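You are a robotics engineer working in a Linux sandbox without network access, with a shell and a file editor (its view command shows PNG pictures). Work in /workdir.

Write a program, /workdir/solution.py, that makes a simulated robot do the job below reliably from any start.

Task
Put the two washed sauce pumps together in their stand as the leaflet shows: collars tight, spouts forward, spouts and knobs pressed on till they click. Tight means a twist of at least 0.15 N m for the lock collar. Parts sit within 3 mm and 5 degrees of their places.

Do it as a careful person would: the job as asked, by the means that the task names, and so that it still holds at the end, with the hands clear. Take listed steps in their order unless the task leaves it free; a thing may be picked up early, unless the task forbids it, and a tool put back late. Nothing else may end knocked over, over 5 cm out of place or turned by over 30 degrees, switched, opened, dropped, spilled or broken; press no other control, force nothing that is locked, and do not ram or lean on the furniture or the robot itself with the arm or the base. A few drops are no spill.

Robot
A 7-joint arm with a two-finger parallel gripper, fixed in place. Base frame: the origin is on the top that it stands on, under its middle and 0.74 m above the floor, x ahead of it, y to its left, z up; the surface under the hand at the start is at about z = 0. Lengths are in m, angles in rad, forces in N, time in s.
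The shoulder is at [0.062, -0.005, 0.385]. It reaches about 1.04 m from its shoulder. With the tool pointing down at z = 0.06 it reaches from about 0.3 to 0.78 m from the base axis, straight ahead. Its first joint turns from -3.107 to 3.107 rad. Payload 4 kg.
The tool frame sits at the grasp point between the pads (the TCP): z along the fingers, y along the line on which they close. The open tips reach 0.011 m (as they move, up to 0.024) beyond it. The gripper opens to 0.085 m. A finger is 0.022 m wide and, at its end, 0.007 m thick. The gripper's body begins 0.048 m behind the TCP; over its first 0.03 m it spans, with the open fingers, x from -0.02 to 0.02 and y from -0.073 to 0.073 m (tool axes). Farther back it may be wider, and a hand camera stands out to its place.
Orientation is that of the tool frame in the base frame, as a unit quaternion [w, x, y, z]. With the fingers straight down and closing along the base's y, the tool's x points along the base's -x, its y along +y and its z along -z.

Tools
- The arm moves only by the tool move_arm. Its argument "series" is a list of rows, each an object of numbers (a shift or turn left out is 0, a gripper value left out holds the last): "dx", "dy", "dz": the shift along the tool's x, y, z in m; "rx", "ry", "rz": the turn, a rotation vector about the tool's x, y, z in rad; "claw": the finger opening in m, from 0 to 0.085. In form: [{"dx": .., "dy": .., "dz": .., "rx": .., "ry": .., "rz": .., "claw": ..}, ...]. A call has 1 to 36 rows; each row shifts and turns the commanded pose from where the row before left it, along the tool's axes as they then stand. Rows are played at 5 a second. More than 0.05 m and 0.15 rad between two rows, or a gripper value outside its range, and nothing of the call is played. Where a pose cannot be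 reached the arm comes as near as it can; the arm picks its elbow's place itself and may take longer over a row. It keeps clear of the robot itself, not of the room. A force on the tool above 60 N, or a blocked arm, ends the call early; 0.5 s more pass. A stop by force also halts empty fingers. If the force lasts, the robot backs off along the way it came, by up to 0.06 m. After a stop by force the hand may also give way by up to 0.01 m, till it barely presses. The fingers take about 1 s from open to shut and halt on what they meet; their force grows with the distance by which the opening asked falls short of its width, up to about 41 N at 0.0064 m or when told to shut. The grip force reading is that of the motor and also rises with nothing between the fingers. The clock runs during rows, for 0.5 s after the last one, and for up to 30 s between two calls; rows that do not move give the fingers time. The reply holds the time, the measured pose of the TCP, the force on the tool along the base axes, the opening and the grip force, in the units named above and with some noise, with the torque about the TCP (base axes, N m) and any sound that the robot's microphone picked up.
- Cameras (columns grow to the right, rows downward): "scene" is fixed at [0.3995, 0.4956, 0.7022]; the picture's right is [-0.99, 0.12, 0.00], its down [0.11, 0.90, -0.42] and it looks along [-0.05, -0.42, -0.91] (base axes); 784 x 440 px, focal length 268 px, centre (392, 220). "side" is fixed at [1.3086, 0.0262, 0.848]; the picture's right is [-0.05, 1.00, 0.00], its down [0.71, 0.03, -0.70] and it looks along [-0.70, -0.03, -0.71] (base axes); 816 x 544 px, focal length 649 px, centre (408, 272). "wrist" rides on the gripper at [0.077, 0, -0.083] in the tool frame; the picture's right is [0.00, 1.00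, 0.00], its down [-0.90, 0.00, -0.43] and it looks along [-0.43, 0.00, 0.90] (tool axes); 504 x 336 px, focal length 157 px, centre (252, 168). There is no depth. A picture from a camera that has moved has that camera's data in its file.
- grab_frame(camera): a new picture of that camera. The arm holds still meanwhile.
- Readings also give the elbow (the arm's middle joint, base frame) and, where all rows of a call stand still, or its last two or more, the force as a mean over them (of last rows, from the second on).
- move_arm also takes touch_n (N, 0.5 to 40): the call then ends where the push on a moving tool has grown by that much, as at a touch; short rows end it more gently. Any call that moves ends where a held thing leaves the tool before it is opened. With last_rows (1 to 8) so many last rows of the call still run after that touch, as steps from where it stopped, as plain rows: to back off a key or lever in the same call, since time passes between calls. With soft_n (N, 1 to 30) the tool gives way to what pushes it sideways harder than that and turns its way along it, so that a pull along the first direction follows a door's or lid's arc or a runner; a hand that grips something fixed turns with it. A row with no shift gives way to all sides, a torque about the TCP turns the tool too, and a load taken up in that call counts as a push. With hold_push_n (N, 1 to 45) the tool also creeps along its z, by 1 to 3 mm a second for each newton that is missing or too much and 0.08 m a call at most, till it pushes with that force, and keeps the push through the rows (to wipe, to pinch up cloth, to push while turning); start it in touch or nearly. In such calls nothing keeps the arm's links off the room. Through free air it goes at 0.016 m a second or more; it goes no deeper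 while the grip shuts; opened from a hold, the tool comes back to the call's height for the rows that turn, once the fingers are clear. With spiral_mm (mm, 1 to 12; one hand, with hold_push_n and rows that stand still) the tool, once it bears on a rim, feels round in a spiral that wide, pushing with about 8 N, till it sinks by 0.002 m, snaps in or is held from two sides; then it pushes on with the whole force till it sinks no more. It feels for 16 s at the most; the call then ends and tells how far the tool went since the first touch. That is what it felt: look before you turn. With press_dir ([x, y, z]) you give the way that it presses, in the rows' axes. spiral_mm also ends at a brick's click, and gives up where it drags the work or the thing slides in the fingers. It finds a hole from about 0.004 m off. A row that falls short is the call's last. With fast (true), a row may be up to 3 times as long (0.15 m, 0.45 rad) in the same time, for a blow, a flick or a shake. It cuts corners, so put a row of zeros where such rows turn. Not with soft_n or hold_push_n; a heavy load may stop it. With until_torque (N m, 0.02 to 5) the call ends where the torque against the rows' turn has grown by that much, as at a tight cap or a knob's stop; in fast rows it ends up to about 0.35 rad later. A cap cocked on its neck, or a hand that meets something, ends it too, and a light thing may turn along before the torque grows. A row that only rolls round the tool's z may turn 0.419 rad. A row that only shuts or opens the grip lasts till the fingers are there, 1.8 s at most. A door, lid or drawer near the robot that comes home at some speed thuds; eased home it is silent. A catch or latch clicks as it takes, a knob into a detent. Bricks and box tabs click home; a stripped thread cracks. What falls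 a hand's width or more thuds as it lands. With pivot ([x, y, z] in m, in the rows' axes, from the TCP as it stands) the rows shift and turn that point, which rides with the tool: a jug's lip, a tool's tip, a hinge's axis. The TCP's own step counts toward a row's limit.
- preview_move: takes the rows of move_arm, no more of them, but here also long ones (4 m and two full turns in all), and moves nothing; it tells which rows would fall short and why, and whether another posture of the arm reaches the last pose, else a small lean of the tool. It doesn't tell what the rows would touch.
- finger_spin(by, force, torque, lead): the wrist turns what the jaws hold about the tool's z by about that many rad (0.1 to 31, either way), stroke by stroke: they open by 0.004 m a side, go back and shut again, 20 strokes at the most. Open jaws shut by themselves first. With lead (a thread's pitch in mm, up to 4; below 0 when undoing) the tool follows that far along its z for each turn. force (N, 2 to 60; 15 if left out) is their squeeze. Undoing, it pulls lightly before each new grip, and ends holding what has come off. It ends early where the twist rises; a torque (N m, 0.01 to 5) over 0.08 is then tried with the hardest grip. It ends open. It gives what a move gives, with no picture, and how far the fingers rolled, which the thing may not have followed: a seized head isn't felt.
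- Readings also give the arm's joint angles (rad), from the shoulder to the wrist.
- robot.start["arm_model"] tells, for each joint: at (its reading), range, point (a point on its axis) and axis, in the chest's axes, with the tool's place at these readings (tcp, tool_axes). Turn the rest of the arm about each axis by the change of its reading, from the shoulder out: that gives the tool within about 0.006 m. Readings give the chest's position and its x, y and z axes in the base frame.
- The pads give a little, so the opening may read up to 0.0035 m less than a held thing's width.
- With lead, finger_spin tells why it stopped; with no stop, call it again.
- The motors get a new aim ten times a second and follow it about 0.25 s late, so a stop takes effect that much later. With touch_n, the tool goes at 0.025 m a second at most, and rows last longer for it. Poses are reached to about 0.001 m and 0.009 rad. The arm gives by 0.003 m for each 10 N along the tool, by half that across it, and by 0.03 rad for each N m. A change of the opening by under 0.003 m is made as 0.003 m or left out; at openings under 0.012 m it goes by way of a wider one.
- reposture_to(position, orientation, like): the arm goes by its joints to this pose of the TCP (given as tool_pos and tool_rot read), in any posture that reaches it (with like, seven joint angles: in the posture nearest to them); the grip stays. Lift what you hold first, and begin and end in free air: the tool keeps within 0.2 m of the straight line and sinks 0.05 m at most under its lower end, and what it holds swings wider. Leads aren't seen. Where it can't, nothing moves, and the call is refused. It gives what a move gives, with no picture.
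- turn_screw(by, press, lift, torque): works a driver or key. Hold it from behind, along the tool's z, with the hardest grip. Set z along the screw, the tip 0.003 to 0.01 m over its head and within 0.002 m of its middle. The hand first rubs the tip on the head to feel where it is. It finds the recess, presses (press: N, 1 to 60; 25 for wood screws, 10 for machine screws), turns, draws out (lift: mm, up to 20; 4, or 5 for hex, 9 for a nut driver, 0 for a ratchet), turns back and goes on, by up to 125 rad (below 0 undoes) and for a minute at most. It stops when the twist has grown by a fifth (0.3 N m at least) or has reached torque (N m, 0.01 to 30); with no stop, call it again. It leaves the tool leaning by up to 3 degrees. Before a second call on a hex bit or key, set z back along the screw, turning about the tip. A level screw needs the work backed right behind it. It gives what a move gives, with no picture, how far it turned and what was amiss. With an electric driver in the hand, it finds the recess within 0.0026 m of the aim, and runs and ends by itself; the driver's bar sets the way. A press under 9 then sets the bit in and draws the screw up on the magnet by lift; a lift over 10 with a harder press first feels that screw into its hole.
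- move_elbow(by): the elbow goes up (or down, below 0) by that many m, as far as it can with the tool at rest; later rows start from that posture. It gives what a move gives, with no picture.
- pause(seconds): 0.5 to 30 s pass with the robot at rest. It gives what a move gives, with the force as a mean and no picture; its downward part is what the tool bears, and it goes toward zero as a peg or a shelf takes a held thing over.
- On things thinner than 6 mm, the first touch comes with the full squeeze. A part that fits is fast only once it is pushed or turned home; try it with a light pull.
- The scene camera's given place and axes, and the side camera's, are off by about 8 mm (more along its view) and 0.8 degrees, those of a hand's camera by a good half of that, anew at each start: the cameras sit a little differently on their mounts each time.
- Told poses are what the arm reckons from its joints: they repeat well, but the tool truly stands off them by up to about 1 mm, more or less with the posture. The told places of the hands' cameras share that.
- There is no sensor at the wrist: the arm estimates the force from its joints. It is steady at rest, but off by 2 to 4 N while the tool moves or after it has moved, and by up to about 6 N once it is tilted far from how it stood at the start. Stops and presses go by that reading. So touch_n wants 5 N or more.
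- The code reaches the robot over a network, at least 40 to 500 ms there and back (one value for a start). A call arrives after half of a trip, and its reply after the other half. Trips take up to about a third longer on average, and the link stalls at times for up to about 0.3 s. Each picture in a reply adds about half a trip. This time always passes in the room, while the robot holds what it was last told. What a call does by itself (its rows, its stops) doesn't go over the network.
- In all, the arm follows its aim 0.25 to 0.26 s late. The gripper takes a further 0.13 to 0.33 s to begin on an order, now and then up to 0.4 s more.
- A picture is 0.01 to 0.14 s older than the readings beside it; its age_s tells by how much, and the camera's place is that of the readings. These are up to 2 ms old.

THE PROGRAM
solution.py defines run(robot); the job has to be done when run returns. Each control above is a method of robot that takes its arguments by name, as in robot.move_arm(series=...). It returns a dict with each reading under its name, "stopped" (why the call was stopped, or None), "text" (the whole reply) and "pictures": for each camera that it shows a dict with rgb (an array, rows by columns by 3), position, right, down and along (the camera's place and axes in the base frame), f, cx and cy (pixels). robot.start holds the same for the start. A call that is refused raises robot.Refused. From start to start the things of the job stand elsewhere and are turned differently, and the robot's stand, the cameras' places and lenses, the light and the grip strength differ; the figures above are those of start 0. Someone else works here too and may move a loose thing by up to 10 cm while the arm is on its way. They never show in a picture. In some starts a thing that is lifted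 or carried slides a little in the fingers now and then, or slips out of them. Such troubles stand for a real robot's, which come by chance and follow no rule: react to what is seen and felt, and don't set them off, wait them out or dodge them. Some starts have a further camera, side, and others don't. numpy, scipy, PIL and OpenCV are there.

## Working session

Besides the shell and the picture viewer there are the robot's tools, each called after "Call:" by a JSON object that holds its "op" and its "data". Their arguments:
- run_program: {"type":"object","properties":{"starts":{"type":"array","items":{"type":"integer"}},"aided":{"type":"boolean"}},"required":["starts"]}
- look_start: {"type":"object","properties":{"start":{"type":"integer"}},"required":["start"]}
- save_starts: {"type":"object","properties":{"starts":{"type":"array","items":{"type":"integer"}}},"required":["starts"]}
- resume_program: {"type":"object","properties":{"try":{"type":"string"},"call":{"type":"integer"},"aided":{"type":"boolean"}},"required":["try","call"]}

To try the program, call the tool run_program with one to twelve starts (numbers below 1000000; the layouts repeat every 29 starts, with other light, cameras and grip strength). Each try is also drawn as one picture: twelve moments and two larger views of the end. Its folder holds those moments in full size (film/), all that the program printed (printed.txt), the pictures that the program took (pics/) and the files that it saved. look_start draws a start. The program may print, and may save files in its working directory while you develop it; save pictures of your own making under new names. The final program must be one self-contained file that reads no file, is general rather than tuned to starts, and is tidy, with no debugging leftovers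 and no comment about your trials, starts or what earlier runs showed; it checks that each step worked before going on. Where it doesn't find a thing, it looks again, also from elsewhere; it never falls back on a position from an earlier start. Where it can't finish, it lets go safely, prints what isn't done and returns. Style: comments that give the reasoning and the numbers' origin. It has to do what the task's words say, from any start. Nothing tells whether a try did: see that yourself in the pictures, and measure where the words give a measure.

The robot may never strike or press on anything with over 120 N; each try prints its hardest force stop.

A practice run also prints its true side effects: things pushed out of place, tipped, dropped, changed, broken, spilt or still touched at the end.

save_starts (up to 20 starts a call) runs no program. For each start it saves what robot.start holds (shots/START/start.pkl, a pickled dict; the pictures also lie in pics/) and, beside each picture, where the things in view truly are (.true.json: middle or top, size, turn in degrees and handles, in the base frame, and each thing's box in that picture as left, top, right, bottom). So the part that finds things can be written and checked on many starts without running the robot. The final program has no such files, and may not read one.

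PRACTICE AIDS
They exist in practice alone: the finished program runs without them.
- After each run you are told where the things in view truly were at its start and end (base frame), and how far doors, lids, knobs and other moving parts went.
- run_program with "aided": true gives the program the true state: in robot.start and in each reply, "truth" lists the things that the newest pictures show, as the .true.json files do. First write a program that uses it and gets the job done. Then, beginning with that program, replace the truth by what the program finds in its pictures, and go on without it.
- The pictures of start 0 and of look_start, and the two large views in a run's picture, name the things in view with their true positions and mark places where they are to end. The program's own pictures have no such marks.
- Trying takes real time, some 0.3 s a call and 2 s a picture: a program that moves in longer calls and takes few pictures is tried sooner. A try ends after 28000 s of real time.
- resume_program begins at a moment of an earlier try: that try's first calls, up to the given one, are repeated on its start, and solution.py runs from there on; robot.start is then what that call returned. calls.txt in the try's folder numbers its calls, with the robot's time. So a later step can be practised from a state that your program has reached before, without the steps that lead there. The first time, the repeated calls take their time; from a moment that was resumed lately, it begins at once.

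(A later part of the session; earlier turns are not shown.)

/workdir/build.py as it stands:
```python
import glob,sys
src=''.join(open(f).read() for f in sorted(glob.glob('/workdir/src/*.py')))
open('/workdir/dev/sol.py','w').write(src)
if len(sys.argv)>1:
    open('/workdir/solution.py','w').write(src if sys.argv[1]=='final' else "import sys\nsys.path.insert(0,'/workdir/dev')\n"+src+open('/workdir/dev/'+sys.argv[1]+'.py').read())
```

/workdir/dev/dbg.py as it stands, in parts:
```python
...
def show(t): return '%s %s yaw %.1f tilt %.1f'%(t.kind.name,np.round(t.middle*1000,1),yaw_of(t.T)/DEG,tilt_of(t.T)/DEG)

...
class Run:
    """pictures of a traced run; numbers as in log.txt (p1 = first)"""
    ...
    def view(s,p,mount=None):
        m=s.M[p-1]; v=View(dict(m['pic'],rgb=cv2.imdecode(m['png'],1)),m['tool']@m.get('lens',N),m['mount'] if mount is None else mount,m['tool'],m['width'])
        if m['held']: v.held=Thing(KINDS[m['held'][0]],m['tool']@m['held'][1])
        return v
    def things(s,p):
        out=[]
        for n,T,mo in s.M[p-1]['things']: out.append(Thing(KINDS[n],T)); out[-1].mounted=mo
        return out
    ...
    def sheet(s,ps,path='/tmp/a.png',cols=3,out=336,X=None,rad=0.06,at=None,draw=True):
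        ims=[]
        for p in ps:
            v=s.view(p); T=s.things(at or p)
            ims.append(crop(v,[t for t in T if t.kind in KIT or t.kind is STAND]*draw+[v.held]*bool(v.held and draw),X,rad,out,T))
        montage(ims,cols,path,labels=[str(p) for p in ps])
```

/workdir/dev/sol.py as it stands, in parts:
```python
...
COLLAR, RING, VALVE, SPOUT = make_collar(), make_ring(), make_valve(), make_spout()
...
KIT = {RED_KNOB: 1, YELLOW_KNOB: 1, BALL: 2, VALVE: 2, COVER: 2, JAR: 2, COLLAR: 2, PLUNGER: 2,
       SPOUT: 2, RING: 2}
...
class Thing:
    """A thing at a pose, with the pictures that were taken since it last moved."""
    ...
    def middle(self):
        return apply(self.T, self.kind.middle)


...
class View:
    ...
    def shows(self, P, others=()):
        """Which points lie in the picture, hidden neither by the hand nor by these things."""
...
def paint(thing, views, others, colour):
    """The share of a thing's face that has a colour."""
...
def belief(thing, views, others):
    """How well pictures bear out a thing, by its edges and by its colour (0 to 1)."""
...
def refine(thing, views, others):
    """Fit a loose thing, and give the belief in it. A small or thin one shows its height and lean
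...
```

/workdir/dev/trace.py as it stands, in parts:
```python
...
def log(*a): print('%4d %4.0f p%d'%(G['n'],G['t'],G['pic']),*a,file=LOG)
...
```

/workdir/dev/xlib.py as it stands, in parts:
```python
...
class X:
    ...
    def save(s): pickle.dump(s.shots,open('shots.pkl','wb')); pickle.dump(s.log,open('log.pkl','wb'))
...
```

```bash
cd /workdir && grep -B12 -A16 "no longer where" runs/041_start1002/log.txt | cut -c1-170; echo ------; grep -B12 -A16 "not sit right" runs/041_start1007/log.txt | cut -c1-170
```

```text
1014 1808 p163  measured cover [582.5 -38.4 80.8] y45 t0.7 err[-0.5 -1.4 -0.2] off[0.1 -1.1]
1014 1808 p163  accept spout [630.2 -16.7 152.1] y-4 t3.4 err[-0.8 -0.7 -0.9] rel [-2.0 -1.0 1.5] -48.9 b0.56
1016 1813 p163  plan 0.2 w11 lean 3/1 open 33/23 -> cover
1024 1826 p164  took spout [630.1 -16.7 152.1] y-4 t3.8 err[-0.9 -0.7 -0.9] moved [-0.0 0.1 0.1] w10.8
1027 1830 p165  inhand spout [622.0 2.6 162.5] y45 t0.6 err[0.0 -1.4 -0.5] d [-0.2 -0.0 -0.1] [-0.   1.5 -0. ] s0.27
1027 1830 p165  aim mouth [0.1 0.3 11.0] seat [0.1 0.3 -0.0]
1032 1837 p165  short 1.2 off [0.1 0.1]
1033 1840 p165 HEARD snap
1044 1856 p167  measured cover [582.5 -39.1 80.8] y45 t0.7 err[-1.5 -2.1 -0.2] off[-0.4 -1.5]
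1044 1856 p167  accept spout [623.9 1.6 151.5] y44 t1.9 err[-1.1 -1.4 -0.5] rel [0.5 -0.8 0.5] -1.0 b0.50
1044 1856 p167 == spout forward and pressed on yel  real 1920
1051 1871 p168  raised [-42.1 -80.8 45.3] tool [0.2 -0.4 0.1]
1055 1874 p169 !! inspect the spout is no longer where it was
1055 1874 p169 RECOVER the spout is no longer where it was
1111 1969 p183  hunted ['spout [248.0 83.2 16.1] y60 t103.7']
1119 2004 p185  seen spout [247.9 81.6 18.5] y61 t110.6 b0.42
1121 2028 p185  plan 15.4 w30 lean 36/75 open 52/42 -> cover rest t0
1129 2040 p186  took spout [247.0 82.2 18.6] y63 t110.6 moved [-0.8 0.6 0.1] w29.1
1129 2040 p186  way 64 foot [45, 46, 44, 68, 115, 187, 227, 233, 176]
1133 2048 p187  inhand spout [559.8 64.4 206.1] y29 t4.4 d [-1.6 -0.0 1.2] [-0.3  4.2  0.1] s0.50
1133 2048 p187  aim mouth [0.0 -0.1 21.0] seat [0.0 -0.1 0.0]
1136 2052 p188  inhand spout [560.0 65.7 207.7] y28 t2.3 d [0.6 -0.2 -0.1] [-1.5  2.3  0.6] s0.56
1136 2052 p188  aim mouth [-0.1 0.3 21.0] seat [-0.1 0.3 0.0]
1141 2059 p188  short -0.1 off [-0.0 -0.6]
1151 2072 p190  seen spout [560.3 66.3 151.5] y28 t3.7 b0.56
1157 2082 p192  measured cover [515.5 30.5 80.8] y46 t0.1 err[0.5 -0.5 -0.2] off[1.9 -0.8]
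1157 2082 p192  accept spout [560.8 66.3 151.5] y27 t5.3 rel [-0.7 -1.7 1.4] -18.3 b0.55
1159 2089 p192  plan 0.2 w11 lean 5/0 open 33/23 -> cover
1167 2101 p193  took spout [560.7 66.6 151.6] y27 t5.1 moved [-0.1 0.3 0.1] w11.1
1170 2105 p194  inhand spout [556.3 71.9 161.9] y46 t1.3 d [0.4 -0.1 -0.0] [-0.   1.9 -0.1] s0.26
------
 968 1479 p157  inhand spout [490.2 56.5 206.8] y1 t0.3 d [0.5 -0.0 0.1] [0.7 0.3 0.4] s0.62
 968 1479 p157  aim mouth [-0.6 -0.4 21.4] seat [-0.6 -0.4 0.4]
 973 1485 p157  short 0.9 off [-0.7 -0.1]
 983 1496 p159  seen spout [490.9 53.5 151.0] y-3 t0.8 b0.55
 989 1507 p161  measured cover [443.1 31.0 80.8] y47 t0.4 err[0.1 -0.0 -0.2] off[-0.3 0.8]
 989 1507 p161  accept spout [491.4 53.4 151.0] y-3 t2.8 rel [-0.7 -0.6 0.9] -49.3 b0.57
 991 1512 p161  plan 0.2 w11 lean 3/0 open 33/23 -> cover
 999 1522 p162  took spout [491.4 53.6 151.2] y-3 t3.3 moved [-0.0 0.2 0.1] w10.9
1002 1526 p163  inhand spout [480.6 70.6 154.0] y47 t0.1 d [-3.3 -0.1 7.7] [-0.   0.7 -0.2] s0.33
1002 1526 p163  aim mouth [0.9 0.3 11.0] seat [0.9 0.3 -0.0]
1007 1532 p163  short 1.1 off [0.1 -0.3]
1026 1559 p165  measured cover [444.8 31.4 80.9] y46 t0.4 err[0.8 0.4 -0.1] off[1.2 -0.1]
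1026 1559 p165 RECOVER the spout does not sit right
1034 1566 p167  seen spout [483.3 75.1 150.4] y48 t5.8 b0.52
1040 1573 p169  measured cover [444.4 31.1 80.9] y46 t0.4 err[0.4 0.1 -0.1] off[0.7 -0.0]
1040 1573 p169  accept spout [483.8 75.2 153.1] y48 t5.5 rel [0.6 -1.3 2.9] 1.2 b0.57
1042 1579 p169  plan 0.3 w11 lean 6/0 open 33/23 -> cover
1050 1590 p170  took spout [483.7 75.2 152.3] y48 t6.6 moved [-0.1 0.1 -0.8] w10.9
1053 1592 p171  inhand spout [483.7 72.5 162.1] y46 t0.7 d [-0.2 -0.1 -0.0] [ 0.  -0.5 -0.3] s0.32
1053 1592 p171  aim mouth [1.0 -0.0 11.0] seat [1.0 -0.0 0.0]
1058 1598 p171  short 1.8 off [-0.1 0.1]
1059 1600 p171 HEARD snap
1070 1614 p173  measured cover [445.0 32.0 81.0] y46 t0.4 err[0.0 0.0 -0.0] off[1.8 0.2]
1070 1614 p173  accept spout [484.0 72.6 152.8] y46 t1.4 rel [-1.1 -0.3 1.4] -0.1 b0.53
1070 1614 p173 == centred at the end red  real 1806
1070 1614 p173 == centred at the end yel  real 1806
1072 1622 p173  plan 8.2 w62 lean 45/45 open 84/74 -> cover
1089 1643 p175  measured cover [443.6 29.4 81.3] y46 t0.0 err[-0.4 -0.6 0.3] off[-0.7 -0.6]
1091 1646 p175 end real 1846
```

```bash
cd /workdir && sed -n '/^999 /,/^1021 /p' runs/041_start1007/moves.txt | cut -c1-190; cat > dev/t50.py <<'E'
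from dbg import *
r=Run('041_start1007')
r.sheet([162,163,164,165],cols=4,out=330,X=np.array([0.482,0.072,0.15]),rad=0.06)
import shutil; shutil.copy('/tmp/a.png','/tmp/b.png')
r=Run('041_start1002')
print([show(t) for t in r.things(167) if t.kind is SPOUT])
X=[t for t in r.things(167) if t.kind is SPOUT and not t.mounted][0].middle
r.sheet([168,169,184,185],cols=4,out=330,X=X,rad=0.09)
E
dev/py t50.py; python3 -c "
from PIL import Image
a=Image.open('/tmp/a.png');b=Image.open('/tmp/b.png');c=Image.new('RGB',(a.width,a.height+b.height));c.paste(b,(0,0));c.paste(a,(0,b.height));c.save('/tmp/a.png')"
```

```text
999 1522.2 move_arm 3  [475.4 54.3 201.7] F [3.1, -0.8, 0.4] M [0.02, 0.46, 0.02] w10.9 e [0.28, 0.0, 0.74] j [1.8, 0.1, 0.8, -0.3]   
1000 1524.7 move_arm 9  [470.9 60.1 200.4] F [1.0, 2.3, -0.4] M [-0.32, 0.25, 0.13] w10.9 e [0.28, -0.04, 0.74] j [1.9, 0.3, 0.8, 0.4]   
1001 1525.8 pause 0 {'seconds': 0.5} [470.9 60.3 200.5] F [0.8, 2.4, -0.3] M [-0.33, 0.23, 0.12] w10.9 e [0.28, -0.04, 0.74] j [1.9, 0.3, 0.8, 0.4]   
1003 1527.5 move_arm 3  [474.2 63.5 211.6] F [1.1, 1.9, 0.4] M [-0.26, 0.17, 0.04] w10.9 e [0.28, -0.03, 0.74] j [1.9, 0.3, 0.8, 0.4]   
1004 1528.3 move_arm 1  [473.5 62.3 211.4] F [1.1, 1.8, -0.5] M [-0.24, 0.29, 0.13] w10.9 e [0.28, -0.04, 0.74] j [1.9, 0.3, 0.8, 0.4]   
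1005 1529.2 move_arm 1  [474.3 64.0 212.4] F [0.9, 1.0, 0.0] M [-0.17, 0.1, 0.12] w10.9 e [0.28, -0.03, 0.74] j [1.9, 0.3, 0.8, 0.4]   
1006 1530.0 move_arm 1  [473.6 62.9 211.0] F [1.1, 1.7, -0.5] M [-0.22, 0.3, 0.26] w10.9 e [0.28, -0.03, 0.74] j [1.9, 0.3, 0.8, 0.3]   
1007 1531.9 move_arm 5 {'touch_n': 7} [474.1 62.7 198.8] F [1.3, 0.6, 0.3] M [0.0, 0.42, 0.19] w10.9 e [0.29, -0.03, 0.74] j [1.9, 0.3, 0.8, 0.4]  stopped in row 5: the force on the tool cha
1008 1534.4 move_arm 9 {'hold_push_n': 32} [476.0 62.4 186.6] F [-4.3, -0.6, 32.3] M [-0.04, 0.7, 0.17] w11.2 e [0.3, -0.03, 0.73] j [1.9, 0.3, 0.7, 0.3]   
1009 1535.2 move_arm 1  [475.5 62.2 186.7] F [-0.4, 1.0, 13.9] M [-0.27, 0.49, 0.21] w11.2 e [0.29, -0.03, 0.73] j [1.9, 0.3, 0.7, 0.3]   
1010 1536.1 move_arm 1  [475.5 62.3 186.7] F [1.1, 0.5, 6.6] M [-0.33, 0.43, 0.23] w11.2 e [0.3, -0.03, 0.73] j [1.9, 0.3, 0.7, 0.3]   
1011 1538.2 move_arm 1  [475.4 62.3 187.3] F [1.7, 1.0, -1.4] M [0.01, 0.37, 0.15] w14.7 e [0.29, -0.03, 0.73] j [1.9, 0.3, 0.7, 0.3]   
1012 1539.6 move_arm 5 {'touch_n': 7} [473.7 62.2 177.4] F [2.3, 0.4, 2.1] M [-0.03, 0.34, 0.22] w14.7 e [0.3, -0.03, 0.73] j [1.9, 0.3, 0.7, 0.3]  stopped in row 4: the force on the tool ch
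1013 1541.3 move_arm 1  [474.3 62.6 178.3] F [1.1, 1.2, 3.9] M [-0.17, 0.45, 0.07] w10.9 e [0.3, -0.03, 0.73] j [1.9, 0.3, 0.7, 0.3]   
1014 1543.7 move_arm 9 {'hold_push_n': 45} [475.7 62.4 177.5] F [-7.3, -0.8, 44.6] M [-0.24, 0.75, -0.09] w10.9 e [0.3, -0.03, 0.73] j [1.9, 0.3, 0.7, 0.3]   
1015 1545.2 move_arm 4  [475.9 62.4 177.4] F [-8.1, -1.7, 52.3] M [-0.27, 0.8, -0.04] w10.9 e [0.3, -0.03, 0.73] j [1.9, 0.4, 0.7, 0.3]   
1016 1546.0 move_arm 1  [475.7 62.2 177.6] F [-2.5, -0.4, 27.0] M [-0.21, 0.48, 0.0] w10.9 e [0.3, -0.03, 0.73] j [1.9, 0.3, 0.7, 0.3]   
1017 1546.9 move_arm 1  [475.5 62.3 177.7] F [0.7, -0.8, 13.9] M [-0.23, 0.39, 0.05] w10.9 e [0.3, -0.03, 0.73] j [1.9, 0.4, 0.7, 0.3]   
1018 1547.7 move_arm 1  [475.6 62.2 177.7] F [1.4, 1.2, 9.6] M [-0.26, 0.51, 0.03] w10.9 e [0.3, -0.03, 0.73] j [1.9, 0.3, 0.7, 0.3]   
1019 1550.0 move_arm 1  [475.2 62.6 178.6] F [2.0, 1.9, -1.2] M [-0.38, 0.06, 0.02] w22.7 e [0.3, -0.03, 0.73] j [1.9, 0.3, 0.7, 0.3]   
1020 1551.7 move_arm 5  [474.4 63.3 227.9] F [2.2, 0.7, -0.6] M [-0.14, 0.35, -0.07] w22.7 e [0.27, -0.03, 0.75] j [1.8, 0.3, 0.8, 0.4]   
1021 1552.8 pause 0 {'seconds': 0.5} [474.4 63.3 227.9] F [2.4, 0.8, -0.5] M [-0.15, 0.35, -0.06] w22.7 e [0.27, -0.03, 0.75] j [1.8, 0.3, 0.8, 0.4]   
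['spout [ 682.4 -522.3   13.1] yaw 133.6 tilt 107.7', 'spout [624.6   2.1 150.1] yaw 44.6 tilt 0.5']
```

View /tmp/a.png

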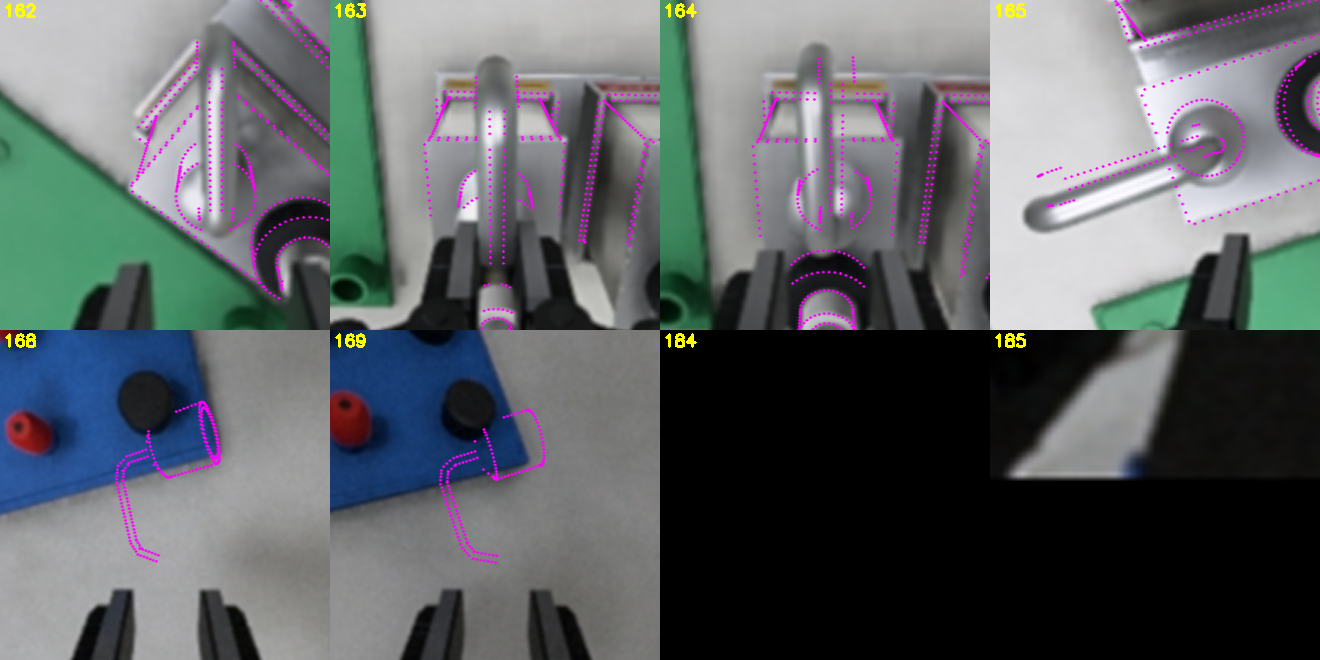

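```bash
cd /workdir && cat src/d_vision.py
```

```text
# ---------------------------------------------------------------------------
# Pictures, and fitting the shapes to the edges in them.
# ---------------------------------------------------------------------------

class Thing:
    """A thing at a pose, with the pictures that were taken since it last moved."""

    def __init__(self, kind, T, views=()):
        self.kind, self.T, self.views = kind, T, list(views)
        # Whether it is in its place, rests level, and lies where no ordinary grip gets at it.
        self.mounted = self.level = self.cramped = False
        self.failures = 0

    @property
    def middle(self):
        return apply(self.T, self.kind.middle)


# Hue ranges in degrees. Shade turns orange towards red, so the two overlap a little.
HUES = {'red': (-20, 9), 'orange': (7, 34), 'yellow': (36, 64), 'green': (100, 175),
        'blue': (200, 250)}


def balanced(image):
    """Take out the colour cast: most of what is bright and pale (table, floor, leaflet) is grey."""
    pixels = image[::4, ::4].reshape(-1, 3)
    light = pixels.max(1)
    pale = pixels[(light > np.percentile(light, 50)) & (pixels.min(1) > 0.6 * light)]
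    if len(pale) < 50:
        return image
    grey = np.median(pale, 0)
    return np.minimum(image * (grey.mean() / grey), 255)


def told_pose(picture):
    u, _, v = np.linalg.svd(np.array([picture[k] for k in ('right', 'down', 'along')]).T)
    return pose(picture['position'], u @ v)


class View:
    """A picture. mount is the camera's offset from its told pose, shared by its pictures."""

    def __init__(self, picture, told, mount, tool=None, width=None):
        self.f = picture['f']
        self.centre = np.array([picture['cx'], picture['cy']]) - 0.5
        self.told, self.mount = told, mount
        self.tool, self.width, self.held = tool, width, None
        self.image = balanced(cv2.GaussianBlur(np.asarray(picture['rgb'], np.float32), (0, 0), 0.6))
        self.size = np.array(self.image.shape[1::-1])
        self.masks = {}

    @property
    def T(self):
        return self.told @ pose(self.mount[:3], rot(self.mount[3:]))

    def project(self, P):
        C = apply(inv(self.T), P)
        return self.centre + self.f * C[..., :2] / np.maximum(C[..., 2:], 1e-3)

    def at(self, image, pixels):
        pixels = np.asarray(pixels, np.float32)
        return cv2.remap(image, pixels[..., 0], pixels[..., 1], cv2.INTER_CUBIC,
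                         borderMode=cv2.BORDER_REPLICATE)

    def shows(self, P, others=()):
        """Which points lie in the picture, hidden neither by the hand nor by these things."""
        eye, pixels = self.T[:3, 3], self.project(P)
        shown = ((pixels > 4) & (pixels < self.size - 5)).all(1)
        # A mat counts as thinner than it is, lest it hide the foot of what stands on it.
        blocks = [(t.kind, t.T, -3 * MM if t.kind.colour == 'green' else -0.3 * MM) for t in others]
        if self.tool is not None:
            blocks.append((hand(round(self.width / MM)).seen, self.tool, 1.2 * MM))
        for shape, T, grow in blocks:
            if shown.any():
                back = inv(T)
                shown[shown] = ~shape.hides(apply(back, P[shown]), apply(back, eye), grow)
        return shown

    def mask(self, colour):
        """1 where a pixel has that colour, 0 where not."""
        if colour not in self.masks:
            hue, strength, light = cv2.split(cv2.cvtColor(self.image, cv2.COLOR_RGB2HSV))
            if colour == 'black':
                found = (light < 0.52 * np.percentile(light, 85)) & (strength < 0.4)
            else:
                low, high = HUES[colour]
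                found = ((hue - low) % 360 < high - low) & (light > 25)
                found &= strength > (0.28 if colour == 'green' else 0.42)
            self.masks[colour] = found.astype(np.float32)
        return self.masks[colour]

    def blueness(self):
        """The picture with all that is not blue made one even grey."""
        red, green, blue = cv2.split(self.image)
        return np.dstack([100 + 120 * np.maximum(blue - np.maximum(red, green), 0) / (blue + 20)] * 3)

    def clear(self):
        """1 where the picture shows the room, 0 where it shows the hand or what that holds."""
        if 'clear' not in self.masks:
            mask = np.ones(self.size[::-1], np.float32)
            solids = []
            if self.tool is not None:
                for box in hand(round(self.width / MM)).seen.boxes:
                    corners = list(itertools.product(*box.reshape(2, 3).T))
                    solids.append(apply(self.tool, corners))
            if self.held is not None:
                solids.append(apply(self.held.T, self.held.kind.points))
            for solid in solids:
                hull = cv2.convexHull(self.project(solid).clip(-9999, 9999).astype(np.int32))
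                cv2.fillConvexPoly(mask, hull, 0)
            self.masks['clear'] = cv2.erode(mask, np.ones((7, 7)), borderValue=0)
        return self.masks['clear']


class Trace:
    """The edges of one thing that one picture should show."""

    def __init__(self, thing, view, others):
        self.thing, self.view = thing, view
        # In the shade the blue ball is as dark as a mat, and any edge near it would draw its fit.
        self.image = view.blueness if thing.kind is BALL else view.image
        eye = view.T[:3, 3]
        local_eye = apply(inv(thing.T), eye)
        P = thing.kind.edges(local_eye, thing.T[2, :3])[0]
        index = np.flatnonzero(~thing.kind.hides(P, local_eye))
        self.whole = len(index)
        sight = thing.middle - eye
        near = []
        for other in itertools.chain(others, [view.held] if view.held else []):
            along = np.clip((other.middle - eye) @ sight / (sight @ sight), 0, 1)
            if (other is not thing and norm(eye + along * sight - other.middle)
                    < other.kind.radius + thing.kind.radius):
                near.append(other)
        self.index = index[view.shows(apply(thing.T, P[index]), near)]

    def locate(self):
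        """Bring the samples to the thing's present pose; gives their weights."""
        view, T = self.view, self.thing.T
        P, tangent, shade = (a[self.index] for a in
                             self.thing.kind.edges(apply(inv(T), view.T[:3, 3]), T[2, :3]))
        self.points = apply(T, P)
        self.pixels = view.project(self.points)
        along = view.project(apply(T, P + MM * unit(tangent))) - self.pixels
        self.normals = unit(along)[:, ::-1] * (1, -1)
        lit = view.project(apply(T, P + MM * shade)) - self.pixels
        self.signs = np.sign(np.sum(lit * self.normals, 1))
        # Samples less than 3 px apart tell much the same, and share their weight.
        return np.minimum(norm(along) * self.thing.kind.step / 3, 1)

    def slopes(self, reach):
        """The picture's contrast across each edge, at offsets of half a pixel."""
        offsets = np.arange(-reach - 1, reach + 1.01, 0.5)
        lines = self.view.at(self.image, self.pixels[:, None] + offsets[:, None] * self.normals[:, None])
        # A lens blurs the light, not the grey values: in these, what is dark looks too small.
        level = lines.mean((1, 2), keepdims=True) + 10
        lines = level * (np.maximum(lines, 0) / level) ** 2.2 / 2.2
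        change = lines[:, 2:] - lines[:, :-2]
        return offsets[1:-1], norm(change) * (self.signs[:, None] * change.sum(2) >= 0)

    def equations(self, reach):
        """Offsets to the edges found within reach px, weights, and their derivatives
        by the thing's motion about its middle and by the camera's mount."""
        weight = self.locate()
        offsets, slope = self.slopes(reach)
        inner = slope[:, 1:-1]
        peak = (inner >= slope[:, :-2]) & (inner > slope[:, 2:])
        appeal = peak * np.sqrt(inner) * np.exp(-(offsets[1:-1] / reach) ** 2)
        best, rows = appeal.argmax(1) + 1, np.arange(len(slope))
        before, top, after = (slope[rows, best + k] for k in (-1, 0, 1))
        offset = offsets[best] + 0.25 * (before - after) / np.minimum(before - 2 * top + after, -1e-6)
        # Grain makes slopes of up to about 4 grey levels; from about 12 on an edge is plain.
        weight = weight * (appeal.max(1) > 0) * top ** 2 / (top ** 2 + 12 ** 2)
        weight = weight / (1 + (offset / (0.4 * reach)) ** 2)
        # The samples of one picture share much of their error: they are worth 20 at the most.
        weight = weight / (1 + weight.sum() / 20) / EDGE_NOISE ** 2
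        camera = self.view.T
        C = apply(inv(camera), self.points)
        depth = np.maximum(C[:, 2:], 0.01)
        pull = np.c_[self.normals, -np.sum(self.normals * C[:, :2] / depth, 1)] * self.view.f / depth
        world = pull @ camera[:3, :3].T
        by_thing = np.c_[world, np.cross(self.points - self.thing.middle, world)]
        return offset, weight, by_thing, -np.c_[pull, np.cross(C, pull)]

    def support(self):
        """For each sample its weight, and how well an edge runs right there (up to 1)."""
        weight = self.locate()
        offsets, slope = self.slopes(3)
        on = slope[:, np.abs(offsets) < 0.6].max(1)
        off = slope[:, np.abs(offsets) > 1.4]
        step = 0.5 * self.normals[:, ::-1] * (1, -1)
        ends = self.view.at(self.image, self.pixels[:, None] + np.stack([step, -step], 1))
        lengthwise = norm(ends[:, 0] - ends[:, 1])
        # Grain and clutter change as much along the line as across; a shadow is no sharper
        # on the line than beside it.
        beside = np.minimum(off[:, :4].min(1), off[:, 4:].min(1))
        edge = np.maximum(on - 1.5 * lengthwise - beside, 0)
        return weight, edge / (edge + 0.25 * on + 4)


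# An edge is placed to about this many px, counting what the simple shapes leave out.
EDGE_NOISE = 0.6
COARSE, FINE = (5, 4, 3, 2, 2, 1.5), (3, 2, 1.5, 1.5)


def spread(shift, lift, lean, heading):
    """Standard deviations of a pose, from mm and degrees."""
    return np.array([shift * MM, shift * MM, lift * MM, lean * DEG, lean * DEG, heading * DEG])


def traces(thing, views, others):
    found = (Trace(thing, view, others) for view in views)
    return [trace for trace in found if len(trace.index) > 5]


def nudge(thing, step):
    middle = thing.middle
    thing.T = pose(middle + step[:3], rot(step[3:])) @ pose(-middle) @ thing.T


def fit(thing, views, others, doubt, reaches=FINE, axes=np.eye(3)):
    """Move a thing onto its edges. doubt tells how far off it may be, along these axes."""
    both = np.kron(np.eye(2), axes)
    prior = both @ np.diag(doubt ** -2.0) @ both.T
    moved = np.zeros(6)
    for k, reach in enumerate(reaches):
        if k % 2 == 0:
            seen = traces(thing, views, others)
        normal, right = prior.copy(), -prior @ moved
        for trace in seen:
            offset, weight, J, _ = trace.equations(reach)
            normal += J.T @ (J * weight[:, None])
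            right += J.T @ (weight * offset)
        step = np.linalg.solve(normal, right)
        moved += step
        nudge(thing, step)


def support(thing, views, others):
    """How well the pictures bear out a thing's edges (0 to 1), and the share that is in sight."""
    seen = traces(thing, views, others)
    if not seen:
        return 0.0, 0.0
    weight, good = np.hstack([trace.support() for trace in seen])
    # A few samples prove little, so three blank ones are counted in.
    return weight @ good / (weight.sum() + 3), max(len(t.index) / t.whole for t in seen)


def flank_support(thing, views, others):
    """The same for the less plain of its two flanks."""
    sums = np.zeros((2, 2))
    for trace in traces(thing, views, others):
        weight, good = trace.support()
        for side in (0, 1):
            on = (trace.index - len(thing.kind.fixed)) // len(thing.kind.rounds) == side
            sums[side] += weight[on] @ good[on], weight[on].sum()
    return (sums[:, 0] / (sums[:, 1] + 0.5)).min()


def paint(thing, views, others, colour):
    """The share of a thing's face that has a colour."""
    found = []
    for view in views:
        P = thing.kind.points
        P = P[~thing.kind.hides(P, apply(inv(thing.T), view.T[:3, 3]))]
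        # Drawn in a little, as the colours blend at the outline.
        P = apply(thing.T, thing.kind.middle + 0.75 * (P - thing.kind.middle))
        P = P[view.shows(P, [t for t in others if t is not thing])]
        if len(P):
            found.append(view.at(view.mask(colour), view.project(P)[None])[0])
    return float(np.hstack(found).mean()) if found else 0.0


def pads_in(views):
    """The pads in the median of these pictures, in which the room behind them evens out."""
    view = copy.copy(views[0])
    view.image = np.median([view.image for view in views], 0)
    view.told, view.tool = inv(view.tool) @ view.told, None
    return Trace(Thing(PADS, np.eye(4)), view, [])


def find_pads(views):
    """Shift the camera's mount to where the pads fall best onto their edges, to about 1 mm."""
    pads = pads_in(views)
    pads.locate()
    view, step = pads.view, pads.signs[:, None] * pads.normals
    shifts = np.mgrid[-12:13, -12:13, -18:19:2].reshape(3, -1).T * MM
    C = apply(inv(view.T), pads.points) - shifts[:, None]
    pixels, grey = view.centre + view.f * C[..., :2] / C[..., 2:], view.image.mean(2)
    contrast = view.at(grey, pixels + step) - view.at(grey, pixels - step)
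    view.mount[:3] += shifts[np.sqrt(np.maximum(contrast, 0)).sum(1).argmax()]


def calibrate(mount, things, others, reaches):
    """Fit the hand camera's mount together with things that stand level at known heights. They
    tell where it looks; the wide open fingers in the same pictures tell best where it sits."""
    # The mount is told to about 4 mm and half a degree, and the tool's height to a millimetre.
    own = np.diag(np.repeat([4 * MM, 0.5 * DEG], 3) ** -2.0)
    each = np.diag(spread(20, 1, 0.05, 10) ** -2.0)
    pads = pads_in(things[0].views)
    for reach in reaches:
        # The pads count ten times: they are in every picture, and the arm's errors don't move them.
        offset, weight, _, K = pads.equations(min(reach, 3))
        normal = own + 10 * K.T @ (K * weight[:, None])
        right, parts = 10 * K.T @ (weight * offset) - own @ mount, []
        for thing in things:
            A, B, b = each.copy(), np.zeros((6, 6)), np.zeros(6)
            for trace in traces(thing, thing.views, others):
                offset, weight, J, K = trace.equations(reach)
                A += J.T @ (J * weight[:, None])
                B += J.T @ (K * weight[:, None])
                b += J.T @ (weight * offset)
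                normal += K.T @ (K * weight[:, None])
                right += K.T @ (weight * offset)
            normal -= B.T @ np.linalg.solve(A, B)
            right -= B.T @ np.linalg.solve(A, b)
            parts.append((A, B, b))
        step = np.linalg.solve(normal, right)
        mount += step
        for thing, (A, B, b) in zip(things, parts):
            nudge(thing, np.linalg.solve(A, b - B @ step) * (1, 1, 0, 0, 0, 1))
```

```bash
cd /workdir && cat src/c_models.py
```

```text
# ---------------------------------------------------------------------------
# The things of the job. All sizes are in mm and were measured in close pictures.
# A part's frame has z up and x forward as it is mounted, and its foot at z = 0.
# ---------------------------------------------------------------------------

UPRIGHT, ON_SIDE, UPSIDE_DOWN = (0, 0, -1), (1, 0, 0), (0, 0, 1)
# Heights over the table: of a mat, and of the plate of a cover that sits on its jar.
MAT_TOP, PLATE_TOP = 8 * MM, 120 * MM
# Along the cover: the axis of its neck and cylinder, and that of its nipple and riser.
NECK, NIPPLE = -18, 33


class Kind(Shape):
    """A shape with what is needed to find and to hold it.

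    turns: how many turns about z look alike (0 for a round thing).
    rests: the directions, in its frame, that may point down when it lies loose.
    falls: further such directions, that come about only by a fall.
    twins: half turns (about these axes) after which it has much the same outline.
    holds: where the pads may sit, as (from, to, width, closing way or None, cost):
           a line between two faces, or the axis of a round section.
    """

    def __init__(self, name, step, turns=1, rests=(UPRIGHT,), falls=(), twins=(), colour=None):
        super().__init__(step)
        self.name, self.turns, self.twins, self.colour = name, turns, twins, colour
        self.rests, self.falls = [unit(d) for d in rests], [unit(d) for d in falls]
        self.holds = []

    def hold(self, a, b, width, closing=None, cost=0.0):
        self.holds.append((np.array(a) * MM, np.array(b) * MM, width * MM, closing, cost))

    def finish(self, step=4):
        self.points = self.cloud(step)
        self.middle = (self.points.min(0) + self.points.max(0)) / 2
        self.radius = norm(self.points - self.middle).max()
        return self


def make_jar():
    k = Kind('jar', 4, 2, falls=(ON_SIDE, (0, 1, 0), UPSIDE_DOWN))
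    k.frame(-53.7, 53.7, -28.7, 28.7, 108, shade=-1, corner=4)
    k.frame(-51, 51, -26, 26, 108, shade=1, corner=3)
    k.frame(-54, 54, -29, 29, 0, corner=4)
    k.box(-54, 54, -29, 29, 0, 3)
    for s in (-1, 1):
        k.box(*sorted((51 * s, 54 * s)), -29, 29, 0, 108)
        k.box(-54, 54, *sorted((26 * s, 29 * s)), 0, 108)
        for y in (-29, 29):
            k.line((54 * s, y, 4), (54 * s, y, 104))
        k.hold((38 * s, 0, 84), (38 * s, 0, 108), 58, EY, 1.5)
        k.hold((52.5 * s, 0, 84), (52.5 * s, 0, 108), 3, EX, 3.0)
        k.hold((0, 27.5 * s, 84), (0, 27.5 * s, 108), 3, EY, 3.0)
    k.hold((0, 0, 84), (0, 0, 108), 58, EY)
    return k.finish()


def make_cover():
    # Toppled, it rests on an edge of its plate and on the foot of its cylinder or riser.
    k = Kind('cover', 4, 1, (UPRIGHT, (0, 1, -0.16), (0, -1, -0.16)),
             ((-1, 0, -0.25), (1, 0, -0.2), (0.16, 0, 1)), (EZ,))
    k.frame(-55.5, 55.5, -30.7, 30.7, 94)
    k.frame(-55.5, 55.5, -30.7, 30.7, 90.8)
    k.box(-55.5, 55.5, -30.7, 30.7, 90.8, 94)
    k.frame(-49, 49, -23.6, 23.6, 81, corner=6)
    k.box(-49, 49, -23.6, 23.6, 81, 90.8)
    # Under the plate hang the cylinder and the riser, joined at their feet.
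    for x, r, foot in ((NECK, 16, 0), (NIPPLE, 5.75, 2)):
        k.rod((x, 0, foot), (x, 0, 81), r)
        k.outline((x, 0, foot), (x, 0, 81), r, sort=POLISHED)
    k.circle((NECK, 0, 0), 16)
    k.box(0, 32, -5.5, 5.5, 1.5, 12)
    for y, z in itertools.product((-5.5, 5.5), (1.5, 12)):
        k.line((0, y, z), (28, y, z))
    k.step = 2.5
    k.drum(NECK, 16.2, 94, 110.1)
    k.circle((NECK, 0, 110.1), 13.6)
    k.drum(NIPPLE, 10.7, 94, 103)
    k.circle((NIPPLE, 0, 103), 8.1)
    # The plate's edges fix its heading in the fingers; the round neck does not.
    k.hold((-16, 0, 92), (6, 0, 92), 62, EY)
    k.hold((NECK, 0, 94), (NECK, 0, 110), 32.8, None, 1.5)
    k.hold((NECK, 0, 50), (NECK, 0, 76), 32.5, None, 3.0)
    # Lying in a tight spot, it can still be pinched across plate and lip, between neck and nipple.
    for s in (-1, 1):
        k.hold((10, 10 * s, 87.3), (10, 24 * s, 87.3), 12.7, EZ, 5.0)
    return k.finish()


def make_ball():
    k = Kind('ball', 2, 0, colour='blue')
    k.sphere((0, 0, 8.5), 8.5)
    # Three drums stand for the sphere, and keep within its outline.
    for r, h in ((8, 2.8), (6, 6), (3, 8)):
        k.rod((0, 0, 8.5 - h), (0, 0, 8.5 + h), r)
    k.hold((0, 0, 7), (0, 0, 10), 17)
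    return k.finish(3)


def make_plunger():
    k = Kind('plunger', 2.5, 0, falls=(ON_SIDE,))
    k.drum(0, 12.25, 0, 5)
    k.rod((0, 0, 5), (0, 0, 57), 10)
    k.drum(0, 12.25, 57, 69)
    k.drum(0, 5.9, 69, 129, (False, True))
    k.drum(0, 3.75, 129, 137, (False, True))
    k.hold((0, 0, 104), (0, 0, 129), 12)
    k.hold((0, 0, 72), (0, 0, 94), 12, None, 1.0)
    return k.finish()


def make_collar():
    k = Kind('collar', 2.5, 0, falls=(ON_SIDE, UPSIDE_DOWN), twins=(EY,), colour='black')
    k.drum(0, 21.5, 0, 18)
    k.circle((0, 0, 18), 7.7)
    k.circle((0, 0, 0), 17.5)
    k.hold((0, 0, 2), (0, 0, 18), 43)
    k.hold((-20, 0, 9), (20, 0, 9), 18, EZ, 2.0)
    return k.finish()


def make_ring():
    k = Kind('ring', 2, 0, (UPRIGHT, ON_SIDE))
    k.drum(0, 11.85, 0, 16)
    for z in (0, 16):
        k.circle((0, 0, z), 6.85, shade=1)
    k.hold((0, 0, 1), (0, 0, 16), 24)
    k.hold((-11, 0, 8), (11, 0, 8), 16, EZ, 2.0)
    return k.finish(3)


def make_knob(colour):
    k = Kind(colour + ' knob', 2.5, 0, falls=(UPSIDE_DOWN, (1, 0, -0.33)), colour=colour)
    k.drum(0, 14, 0, 12, (True, False))
    k.drum(0, 18, 12, 22)
    k.rod((0, 0, 22), (0, 0, 26), 13)
    k.hold((0, 0, 12), (0, 0, 23), 36)
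    return k.finish()


def make_valve():
    k = Kind('valve', 1.5, 0, (UPRIGHT, ON_SIDE), twins=(EX,), colour='orange')
    k.drum(0, 6.95, 0, 16, (True, False))
    k.outline((0, 0, 16), (0, 0, 22), 6.95, 3.2)
    k.circle((0, 0, 22), 3.2)
    k.rod((0, 0, 16), (0, 0, 22), 3.2)
    k.hold((0, 0, 5), (0, 0, 16), 13.9)
    k.hold((-3, 0, 11), (3, 0, 11), 22, EZ, 2.0)
    return k.finish(3)


def make_spout():
    # It can't stand; it lies on the cup's shoulder and on the tube.
    k = Kind('spout', 2, 1, ((0, 1, 0.326), (0, -1, 0.326)))
    k.drum(0, 15, 0, 26.9)
    k.circle((0, 0, 0), 12.4)
    k.outline((0, 0, 26.9), (0, 0, 33), 15, 6.4)
    k.rod((0, 0, 26.9), (0, 0, 30), 10)
    tube = [(0, 0, 33), (0, 0, 47), (3, 0, 53.3), (9.5, 0, 56), (45, 0, 56), (51.5, 0, 53.3), (58, 0, 41)]
    for a, b in zip(tube, tube[1:]):
        k.outline(a, b, 5.5, sort=POLISHED)
        k.rod(a, b, 5.5)
    k.weight = np.array([16, 0, 43]) * MM
    # Flat pads on the tube's bend fix its heading; on the cup they do not.
    k.hold((2, 0, 36), (2, 0, 59), 10.8, EY)
    k.hold((0, 0, 3), (0, 0, 26), 30, None, 3.0)
    k.hold((0, 0, 34), (0, 0, 47), 10.8, EX, 4.0)
    for down in k.rests:
        k.hold((12, 0, 56), (32, 0, 56), 10.8, unit(np.cross(down, EX)), 4.0)
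    return k.finish(3)


BAY_PITCH = 96


def make_stand():
    k = Kind('stand', 4, 2)
    k.box(-61, 61, -85, 85, 0, 8)
    for y in (-BAY_PITCH / 2, BAY_PITCH / 2):
        k.frame(-57.9, 57.9, y - 33, y + 33, 52, shade=1, corner=3)
        k.frame(-61.4, 61.4, y - 36.1, y + 36.1, 52, shade=-1, corner=3)
        for s in (-1, 1):
            k.box(*sorted((58 * s, 61.3 * s)), y - 36, y + 36, 8, 52)
            k.box(-61.3, 61.3, *sorted((y + 33.1 * s, y + 36 * s)), 8, 52)
    return k.finish(5)


PLUNGER_HOLDERS = ((-105.5, -83), (-105.5, -23.5))
SPOUT_PEGS = ((-123.6, 34.2), (-123.6, 88.4))
MAT_HALF = np.array([149, 109]) * MM


def make_mat(name):
    k = Kind(name, 5, 1, colour='green')
    k.frame(-149.5, 149.5, -109.5, 109.5, 7.5, shade=1, corner=6)
    k.box(-149.5, 149.5, -109.5, 109.5, 0, 7.5)
    if name == 'jar mat':
        for y in (-55.5, 55.5):
            k.box(-111, -28, y - 21, y + 21, 8, 41)
    else:
        for x, y in PLUNGER_HOLDERS:
            k.rod((x, y, 8), (x, y, 35), 17)
        for x, y in SPOUT_PEGS:
            k.rod((x, y, 8), (x, y, 21), 10.6)
        for y in (-77, -25):
            k.rod((116, y, 8), (116, y, 11), 7.5)
    return k.finish(6)


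def make_blue_mat():
    """The nearest thing of the job next door: a mat with eight jets and caps standing on it."""
    k = Kind('blue mat', 5, 1, colour='blue')
    k.frame(-124, 124, -62, 62, 6, shade=1, corner=3)
    k.box(-124, 124, -62, 62, 0, 6)
    for x, y in itertools.product((-93, -31, 31, 93), (-31, 31)):
        k.rod((x, y, 6), (x, y, 35), 14 if x == -93 else 11)
    return k.finish(6)


def make_surroundings():
    """What the hand keeps out of at both ends of the bench, in the stand's frame: the rest of
    the job next door with its leaflet, and the trolley with its tumblers."""
    k = Kind('surroundings', 6)
    k.box(-320, -40, -900, -630, 0, 120)
    k.box(-520, -320, -900, -620, 0, 280)
    k.box(-500, 60, 620, 900, 0, 200)
    return k.finish(25)


def make_leaflet():
    """The board in its own plane: x goes down along it to its foot, z out of its print."""
    k = Kind('leaflet', 6)
    k.frame(-298, 0, -210, 210, 0)
    k.box(-298, 0, -210, 210, -4, 0)
    return k.finish(8)


def make_pedestal():
    """The robot's own foot, plate, column and camera post, in the base frame."""
    k = Kind('pedestal', 6)
    k.rod((0, 0, 0), (0, 0, 68), 112)
    k.box(-110, 122, -134, 221, 68, 102)
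    k.rod((60, 0, 102), (60, 0, 440), 58)
    k.rod((-55, 190, 102), (-55, 190, 700), 45)
    return k.finish(9)


JAR, COVER, BALL, PLUNGER = make_jar(), make_cover(), make_ball(), make_plunger()
COLLAR, RING, VALVE, SPOUT = make_collar(), make_ring(), make_valve(), make_spout()
RED_KNOB, YELLOW_KNOB = make_knob('red'), make_knob('yellow')
STAND, LEAFLET, PEDESTAL = make_stand(), make_leaflet(), make_pedestal()
JAR_MAT, PARTS_MAT = make_mat('jar mat'), make_mat('parts mat')
BLUE_MAT, SURROUNDINGS = make_blue_mat(), make_surroundings()
SEATS = {PLUNGER: PLUNGER_HOLDERS, SPOUT: SPOUT_PEGS}
# The parts of the set, those first that are the hardest to mistake.
KIT = {RED_KNOB: 1, YELLOW_KNOB: 1, BALL: 2, VALVE: 2, COVER: 2, JAR: 2, COLLAR: 2, PLUNGER: 2,
       SPOUT: 2, RING: 2}


def tip_reach(width):
    """How far the tips stand beyond the TCP: each finger swings on a link of 57.5 mm."""
    return np.sqrt((57.5 * MM) ** 2 - (width / 2 - 5.5 * MM) ** 2) - 33 * MM


def make_pads():
    """The edges of the wide open fingers' pads that the hand's camera sees, in the tool frame.
    A pad is a grey block with round corners, faced with 1.3 mm of black rubber."""
    k, tip = Kind('pads', 2), tip_reach(85 * MM) / MM
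    for s in (-1, 1):
        face, block, back = 42.5 * s, 43.8 * s, 49.8 * s
        k.line((6, face, tip), (-6, face, tip), -s * EY)
        k.line((-11, face, tip - 6), (-11, face, tip - 35), -s * EY)
        k.line((10.1, block, tip - 2.1), (10.1, back - s, tip - 2.1), EZ)
        k.line((11, block, tip - 5), (11, block, tip - 35), s * EY)
        k.line((11, back, tip - 14), (11, back, tip - 35), -s * EY)
        k.line((11, block + s, tip - 37.3), (11, back - s, tip - 37.3), EZ)
    k.middle = np.zeros(3)
    return k


PADS = make_pads()


@functools.lru_cache(maxsize=None)
def hand(width_mm):
    """The gripper and the wrist in the tool frame. All but the fingers has 3 mm to spare."""
    k, h, tip = Shape(), width_mm / 2, tip_reach(width_mm * MM) / MM
    for s in (-1, 1):
        k.box(-11, 11, *sorted((s * h, s * (h + 7))), tip - 38, tip)
        k.box(-11, 11, *sorted((s * (h + 6), s * (h + 13))), tip - 45, tip - 5)
        k.box(-16, 16, *sorted((s * (h + 10), s * (h + 25))), tip - 50, tip - 27)
        k.box(-20, 20, *sorted((s * (h + 4), s * (h + 39))), -70, tip - 36)
    wide = max(69, h + 37)
    k.box(-23, 23, -wide, wide, -98, -44)
    k.rod((0, 0, -92), (0, 0, -200), 47)
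    k.rod((0, 0, -200), (0, 0, -360), 58)
    k.box(-61, -30, -25, 25, -122, -79)
    k.box(40, 81, -49, 49, -175, -129)
    # The camera's own housing comes last: it blocks, but it hides nothing from the camera.
    k.box(30, 101, -16, 16, -130, -79)
    k.corners = k.cloud(40)
    k.seen = Shape()
    k.seen.boxes = k.boxes[:9]
    return k
```

```bash
cd /workdir && cat > dev/t51.py <<'E'
from dbg import *
import sol,sys,time
r=Run('041_start1002')
T=r.things(17)
mount=r.M[16]['mount']
views=[r.view(p,mount) for p in range(1,11)]
print([show(t) for t in T if t.kind is SPOUT])
for t in T:
    if t.kind.colour is None and t.kind in KIT:
        o=[x for x in T if x is not t]
        print(show(t),'b %.2f'%belief(t,views,o),'green %.2f blue %.2f'%(paint(t,views,o,'green'),paint(t,views,o,'blue')))
t=Thing(SPOUT,[t for t in r.things(186) if t.kind is SPOUT and not t.mounted][0].T); o=[x for x in T]
print('real',show(t),belief(t,views,o),refine(t,views,o),show(t))
r.sheet([p for p in range(1,11) if views[p-1].shows(t.middle[None]).all()]+[184,185],X=t.middle,rad=0.07,cols=4,out=300,draw=False)
E
python3 build.py; dev/py t51.py
```

```text
['spout [ 682.4 -522.3   13.1] yaw 133.6 tilt 107.7']
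cover [ 894.8 -268.4   54.7] yaw -133.0 tilt 0.7 b 0.51 green 0.00 blue 0.00
cover [ 677.2 -448.4   25.1] yaw -12.2 tilt 80.6 b 0.47 green 0.00 blue 0.00
jar [645.6 118.   53.1] yaw 133.0 tilt 0.3 b 0.61 green 0.00 blue 0.00
jar [ 887.6 -145.5   61. ] yaw 64.3 tilt 0.3 b 0.60 green 0.00 blue 0.00
plunger [320.3  87.9  74.2] yaw -25.4 tilt 0.8 b 0.49 green -0.00 blue 0.00
plunger [362.2  46.3  74.6] yaw -88.7 tilt 0.3 b 0.45 green -0.00 blue 0.00
spout [ 682.4 -522.3   13.1] yaw 133.6 tilt 107.7 b 0.37 green 0.00 blue 0.59
ring [301.6 335.9   8. ] yaw 70.6 tilt 0.0 b 0.61 green 0.00 blue 0.00
ring [383.9 -85.1   8. ] yaw 67.5 tilt 0.0 b 0.53 green 0.00 blue 0.00
real spout [247.9  81.6  18.5] yaw 60.8 tilt 110.6 0.4013901948371112 0.40896682013664404 spout [247.2  80.1  18.5] yaw 62.6 tilt 110.6
```

View /tmp/a.png

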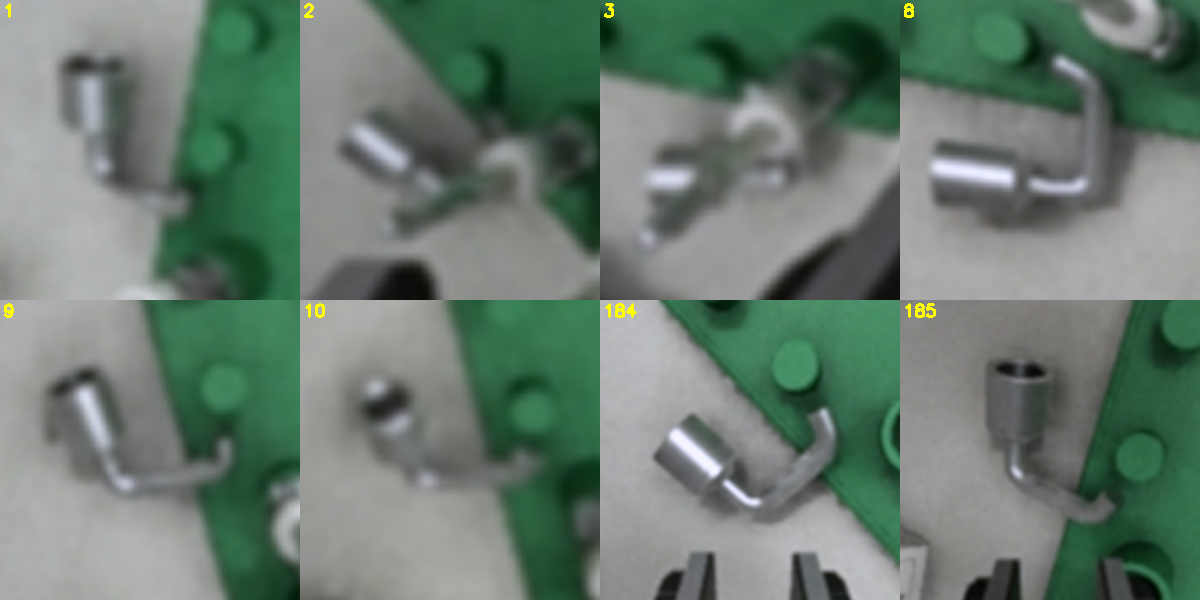

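```bash
cd /workdir && python3 - <<'E'
import glob,re,collections,numpy as np
D=collections.defaultdict(list)
for f in sorted(glob.glob('runs/03[5-9]_*/log.txt')+glob.glob('runs/04*/log.txt')):
    for l in open(f):
        m=re.search(r' seen ([a-z ]+) \[.*\] y\S+ t(\S+).* b(\S+)',l)
        if m: D[m[1],float(m[2])>40].append((float(m[3]),f.split('/')[1]))
for k,v in sorted(D.items()):
    v.sort(); b=np.array([x[0] for x in v]); print(k,len(v),np.round(np.percentile(b,[0,5,25,50,100]),2),[x[1] for x in v[:3]])
E
grep -h "survey \[" runs/03[5-9]_*/log.txt runs/04*/log.txt | awk '{print $3,$5,$6}' | cut -d'[' -f1,2 | sort | uniq -c | sort -rn | awk '{print $1,$2,$3}' | awk '{k=$2" "$3; c[k]+=$1} END{for(k in c)print c[k],k}' | sort -rn | head -20; grep -n "POLISHED" -A12 src/b_shape.py | sed -n 1,90p
```

```text
('ball', False) 89 [0.78 0.8  0.81 0.81 0.82] ['035_start170', '036_start175', '035_start172']
('collar', False) 89 [0.61 0.66 0.69 0.71 0.75] ['037_start185', '036_start200', '041_start229']
('cover', False) 87 [0.53 0.56 0.6  0.62 0.69] ['037_start203', '038_start188', '041_start232']
('cover', True) 30 [0.5  0.5  0.52 0.54 0.6 ] ['035_start189', '038_start188', '038_start188']
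('jar', False) 101 [0.43 0.65 0.68 0.7  0.74] ['036_start191', '037_start176', '038_start176']
('plunger', False) 95 [0.43 0.49 0.52 0.54 0.61] ['035_start179', '037_start203', '041_start229']
('red knob', False) 44 [0.79 0.8  0.81 0.82 0.83] ['039_start215', '037_start203', '037_start209']
('ring', False) 86 [0.54 0.61 0.65 0.67 0.73] ['036_start175', '041_start1007', '036_start175']
('ring', True) 4 [0.53 0.53 0.54 0.55 0.62] ['036_start184', '035_start173', '036_start191']
('spout', False) 92 [0.49 0.52 0.54 0.56 0.66] ['036_start194', '037_start181', '035_start170']
('spout', True) 99 [0.42 0.52 0.55 0.58 0.65] ['041_start1002', '036_start175', '036_start194']
('valve', False) 96 [0.65 0.71 0.73 0.76 0.8 ] ['035_start189', '041_start1001', '035_start172']
('valve', True) 32 [0.57 0.61 0.67 0.7  0.77] ['037_start209', '041_start229', '041_start229']
('yellow knob', False) 43 [0.82 0.83 0.84 0.84 0.85] ['037_start177', '036_start175', '041_start232']
38 p15 []
7 p25 []
8:FLANK, SPHERE, POLISHED = range(3)
9-# Polished steel mirrors the ceiling's light where its face is within these angles of the right
10-# slant: round the tube, and along it.
11-GLINT_WIDTH, GLINT_LENGTH = 19 * DEG, 25 * DEG
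12-
13-
14-class Shape:
15-    """A rigid thing made of boxes and rods. It is described in mm and kept in m.
16-
17-    An edge sample has a point, a tangent, and a shade: a direction in which the
18-    picture gets brighter across the edge, or zero where that can't be told.
19-    """
20-
--
95:        glint = (sort == POLISHED) & (np.abs(slant) < np.sin(GLINT_LENGTH))
96-        toward[glint], lean[glint] = unit(mirror - slant[:, None] * A)[glint], np.cos(GLINT_WIDTH)
97-        side = np.cross(A, toward)
98-        if ball.any():
99-            u, v = across(toward[ball][0])
100-            side[ball] = np.outer(np.cos(slope[ball]), u) + np.outer(np.sin(slope[ball]), v)
101-        # An eye within the cone sees no flank; the samples then sink into the solid.
102-        r = np.where(np.abs(lean) < 1, r, 0)[:, None]
103-        lean = np.clip(lean, -1, 1)[:, None]
104-        for sign in (1, -1):
105-            out = lean * toward + sign * np.sqrt(1 - lean ** 2) * side
106-            P.append(C + r * out)
107-            T.append(np.where(ball[:, None], np.cross(toward, side), A + slope[:, None] * out))
```

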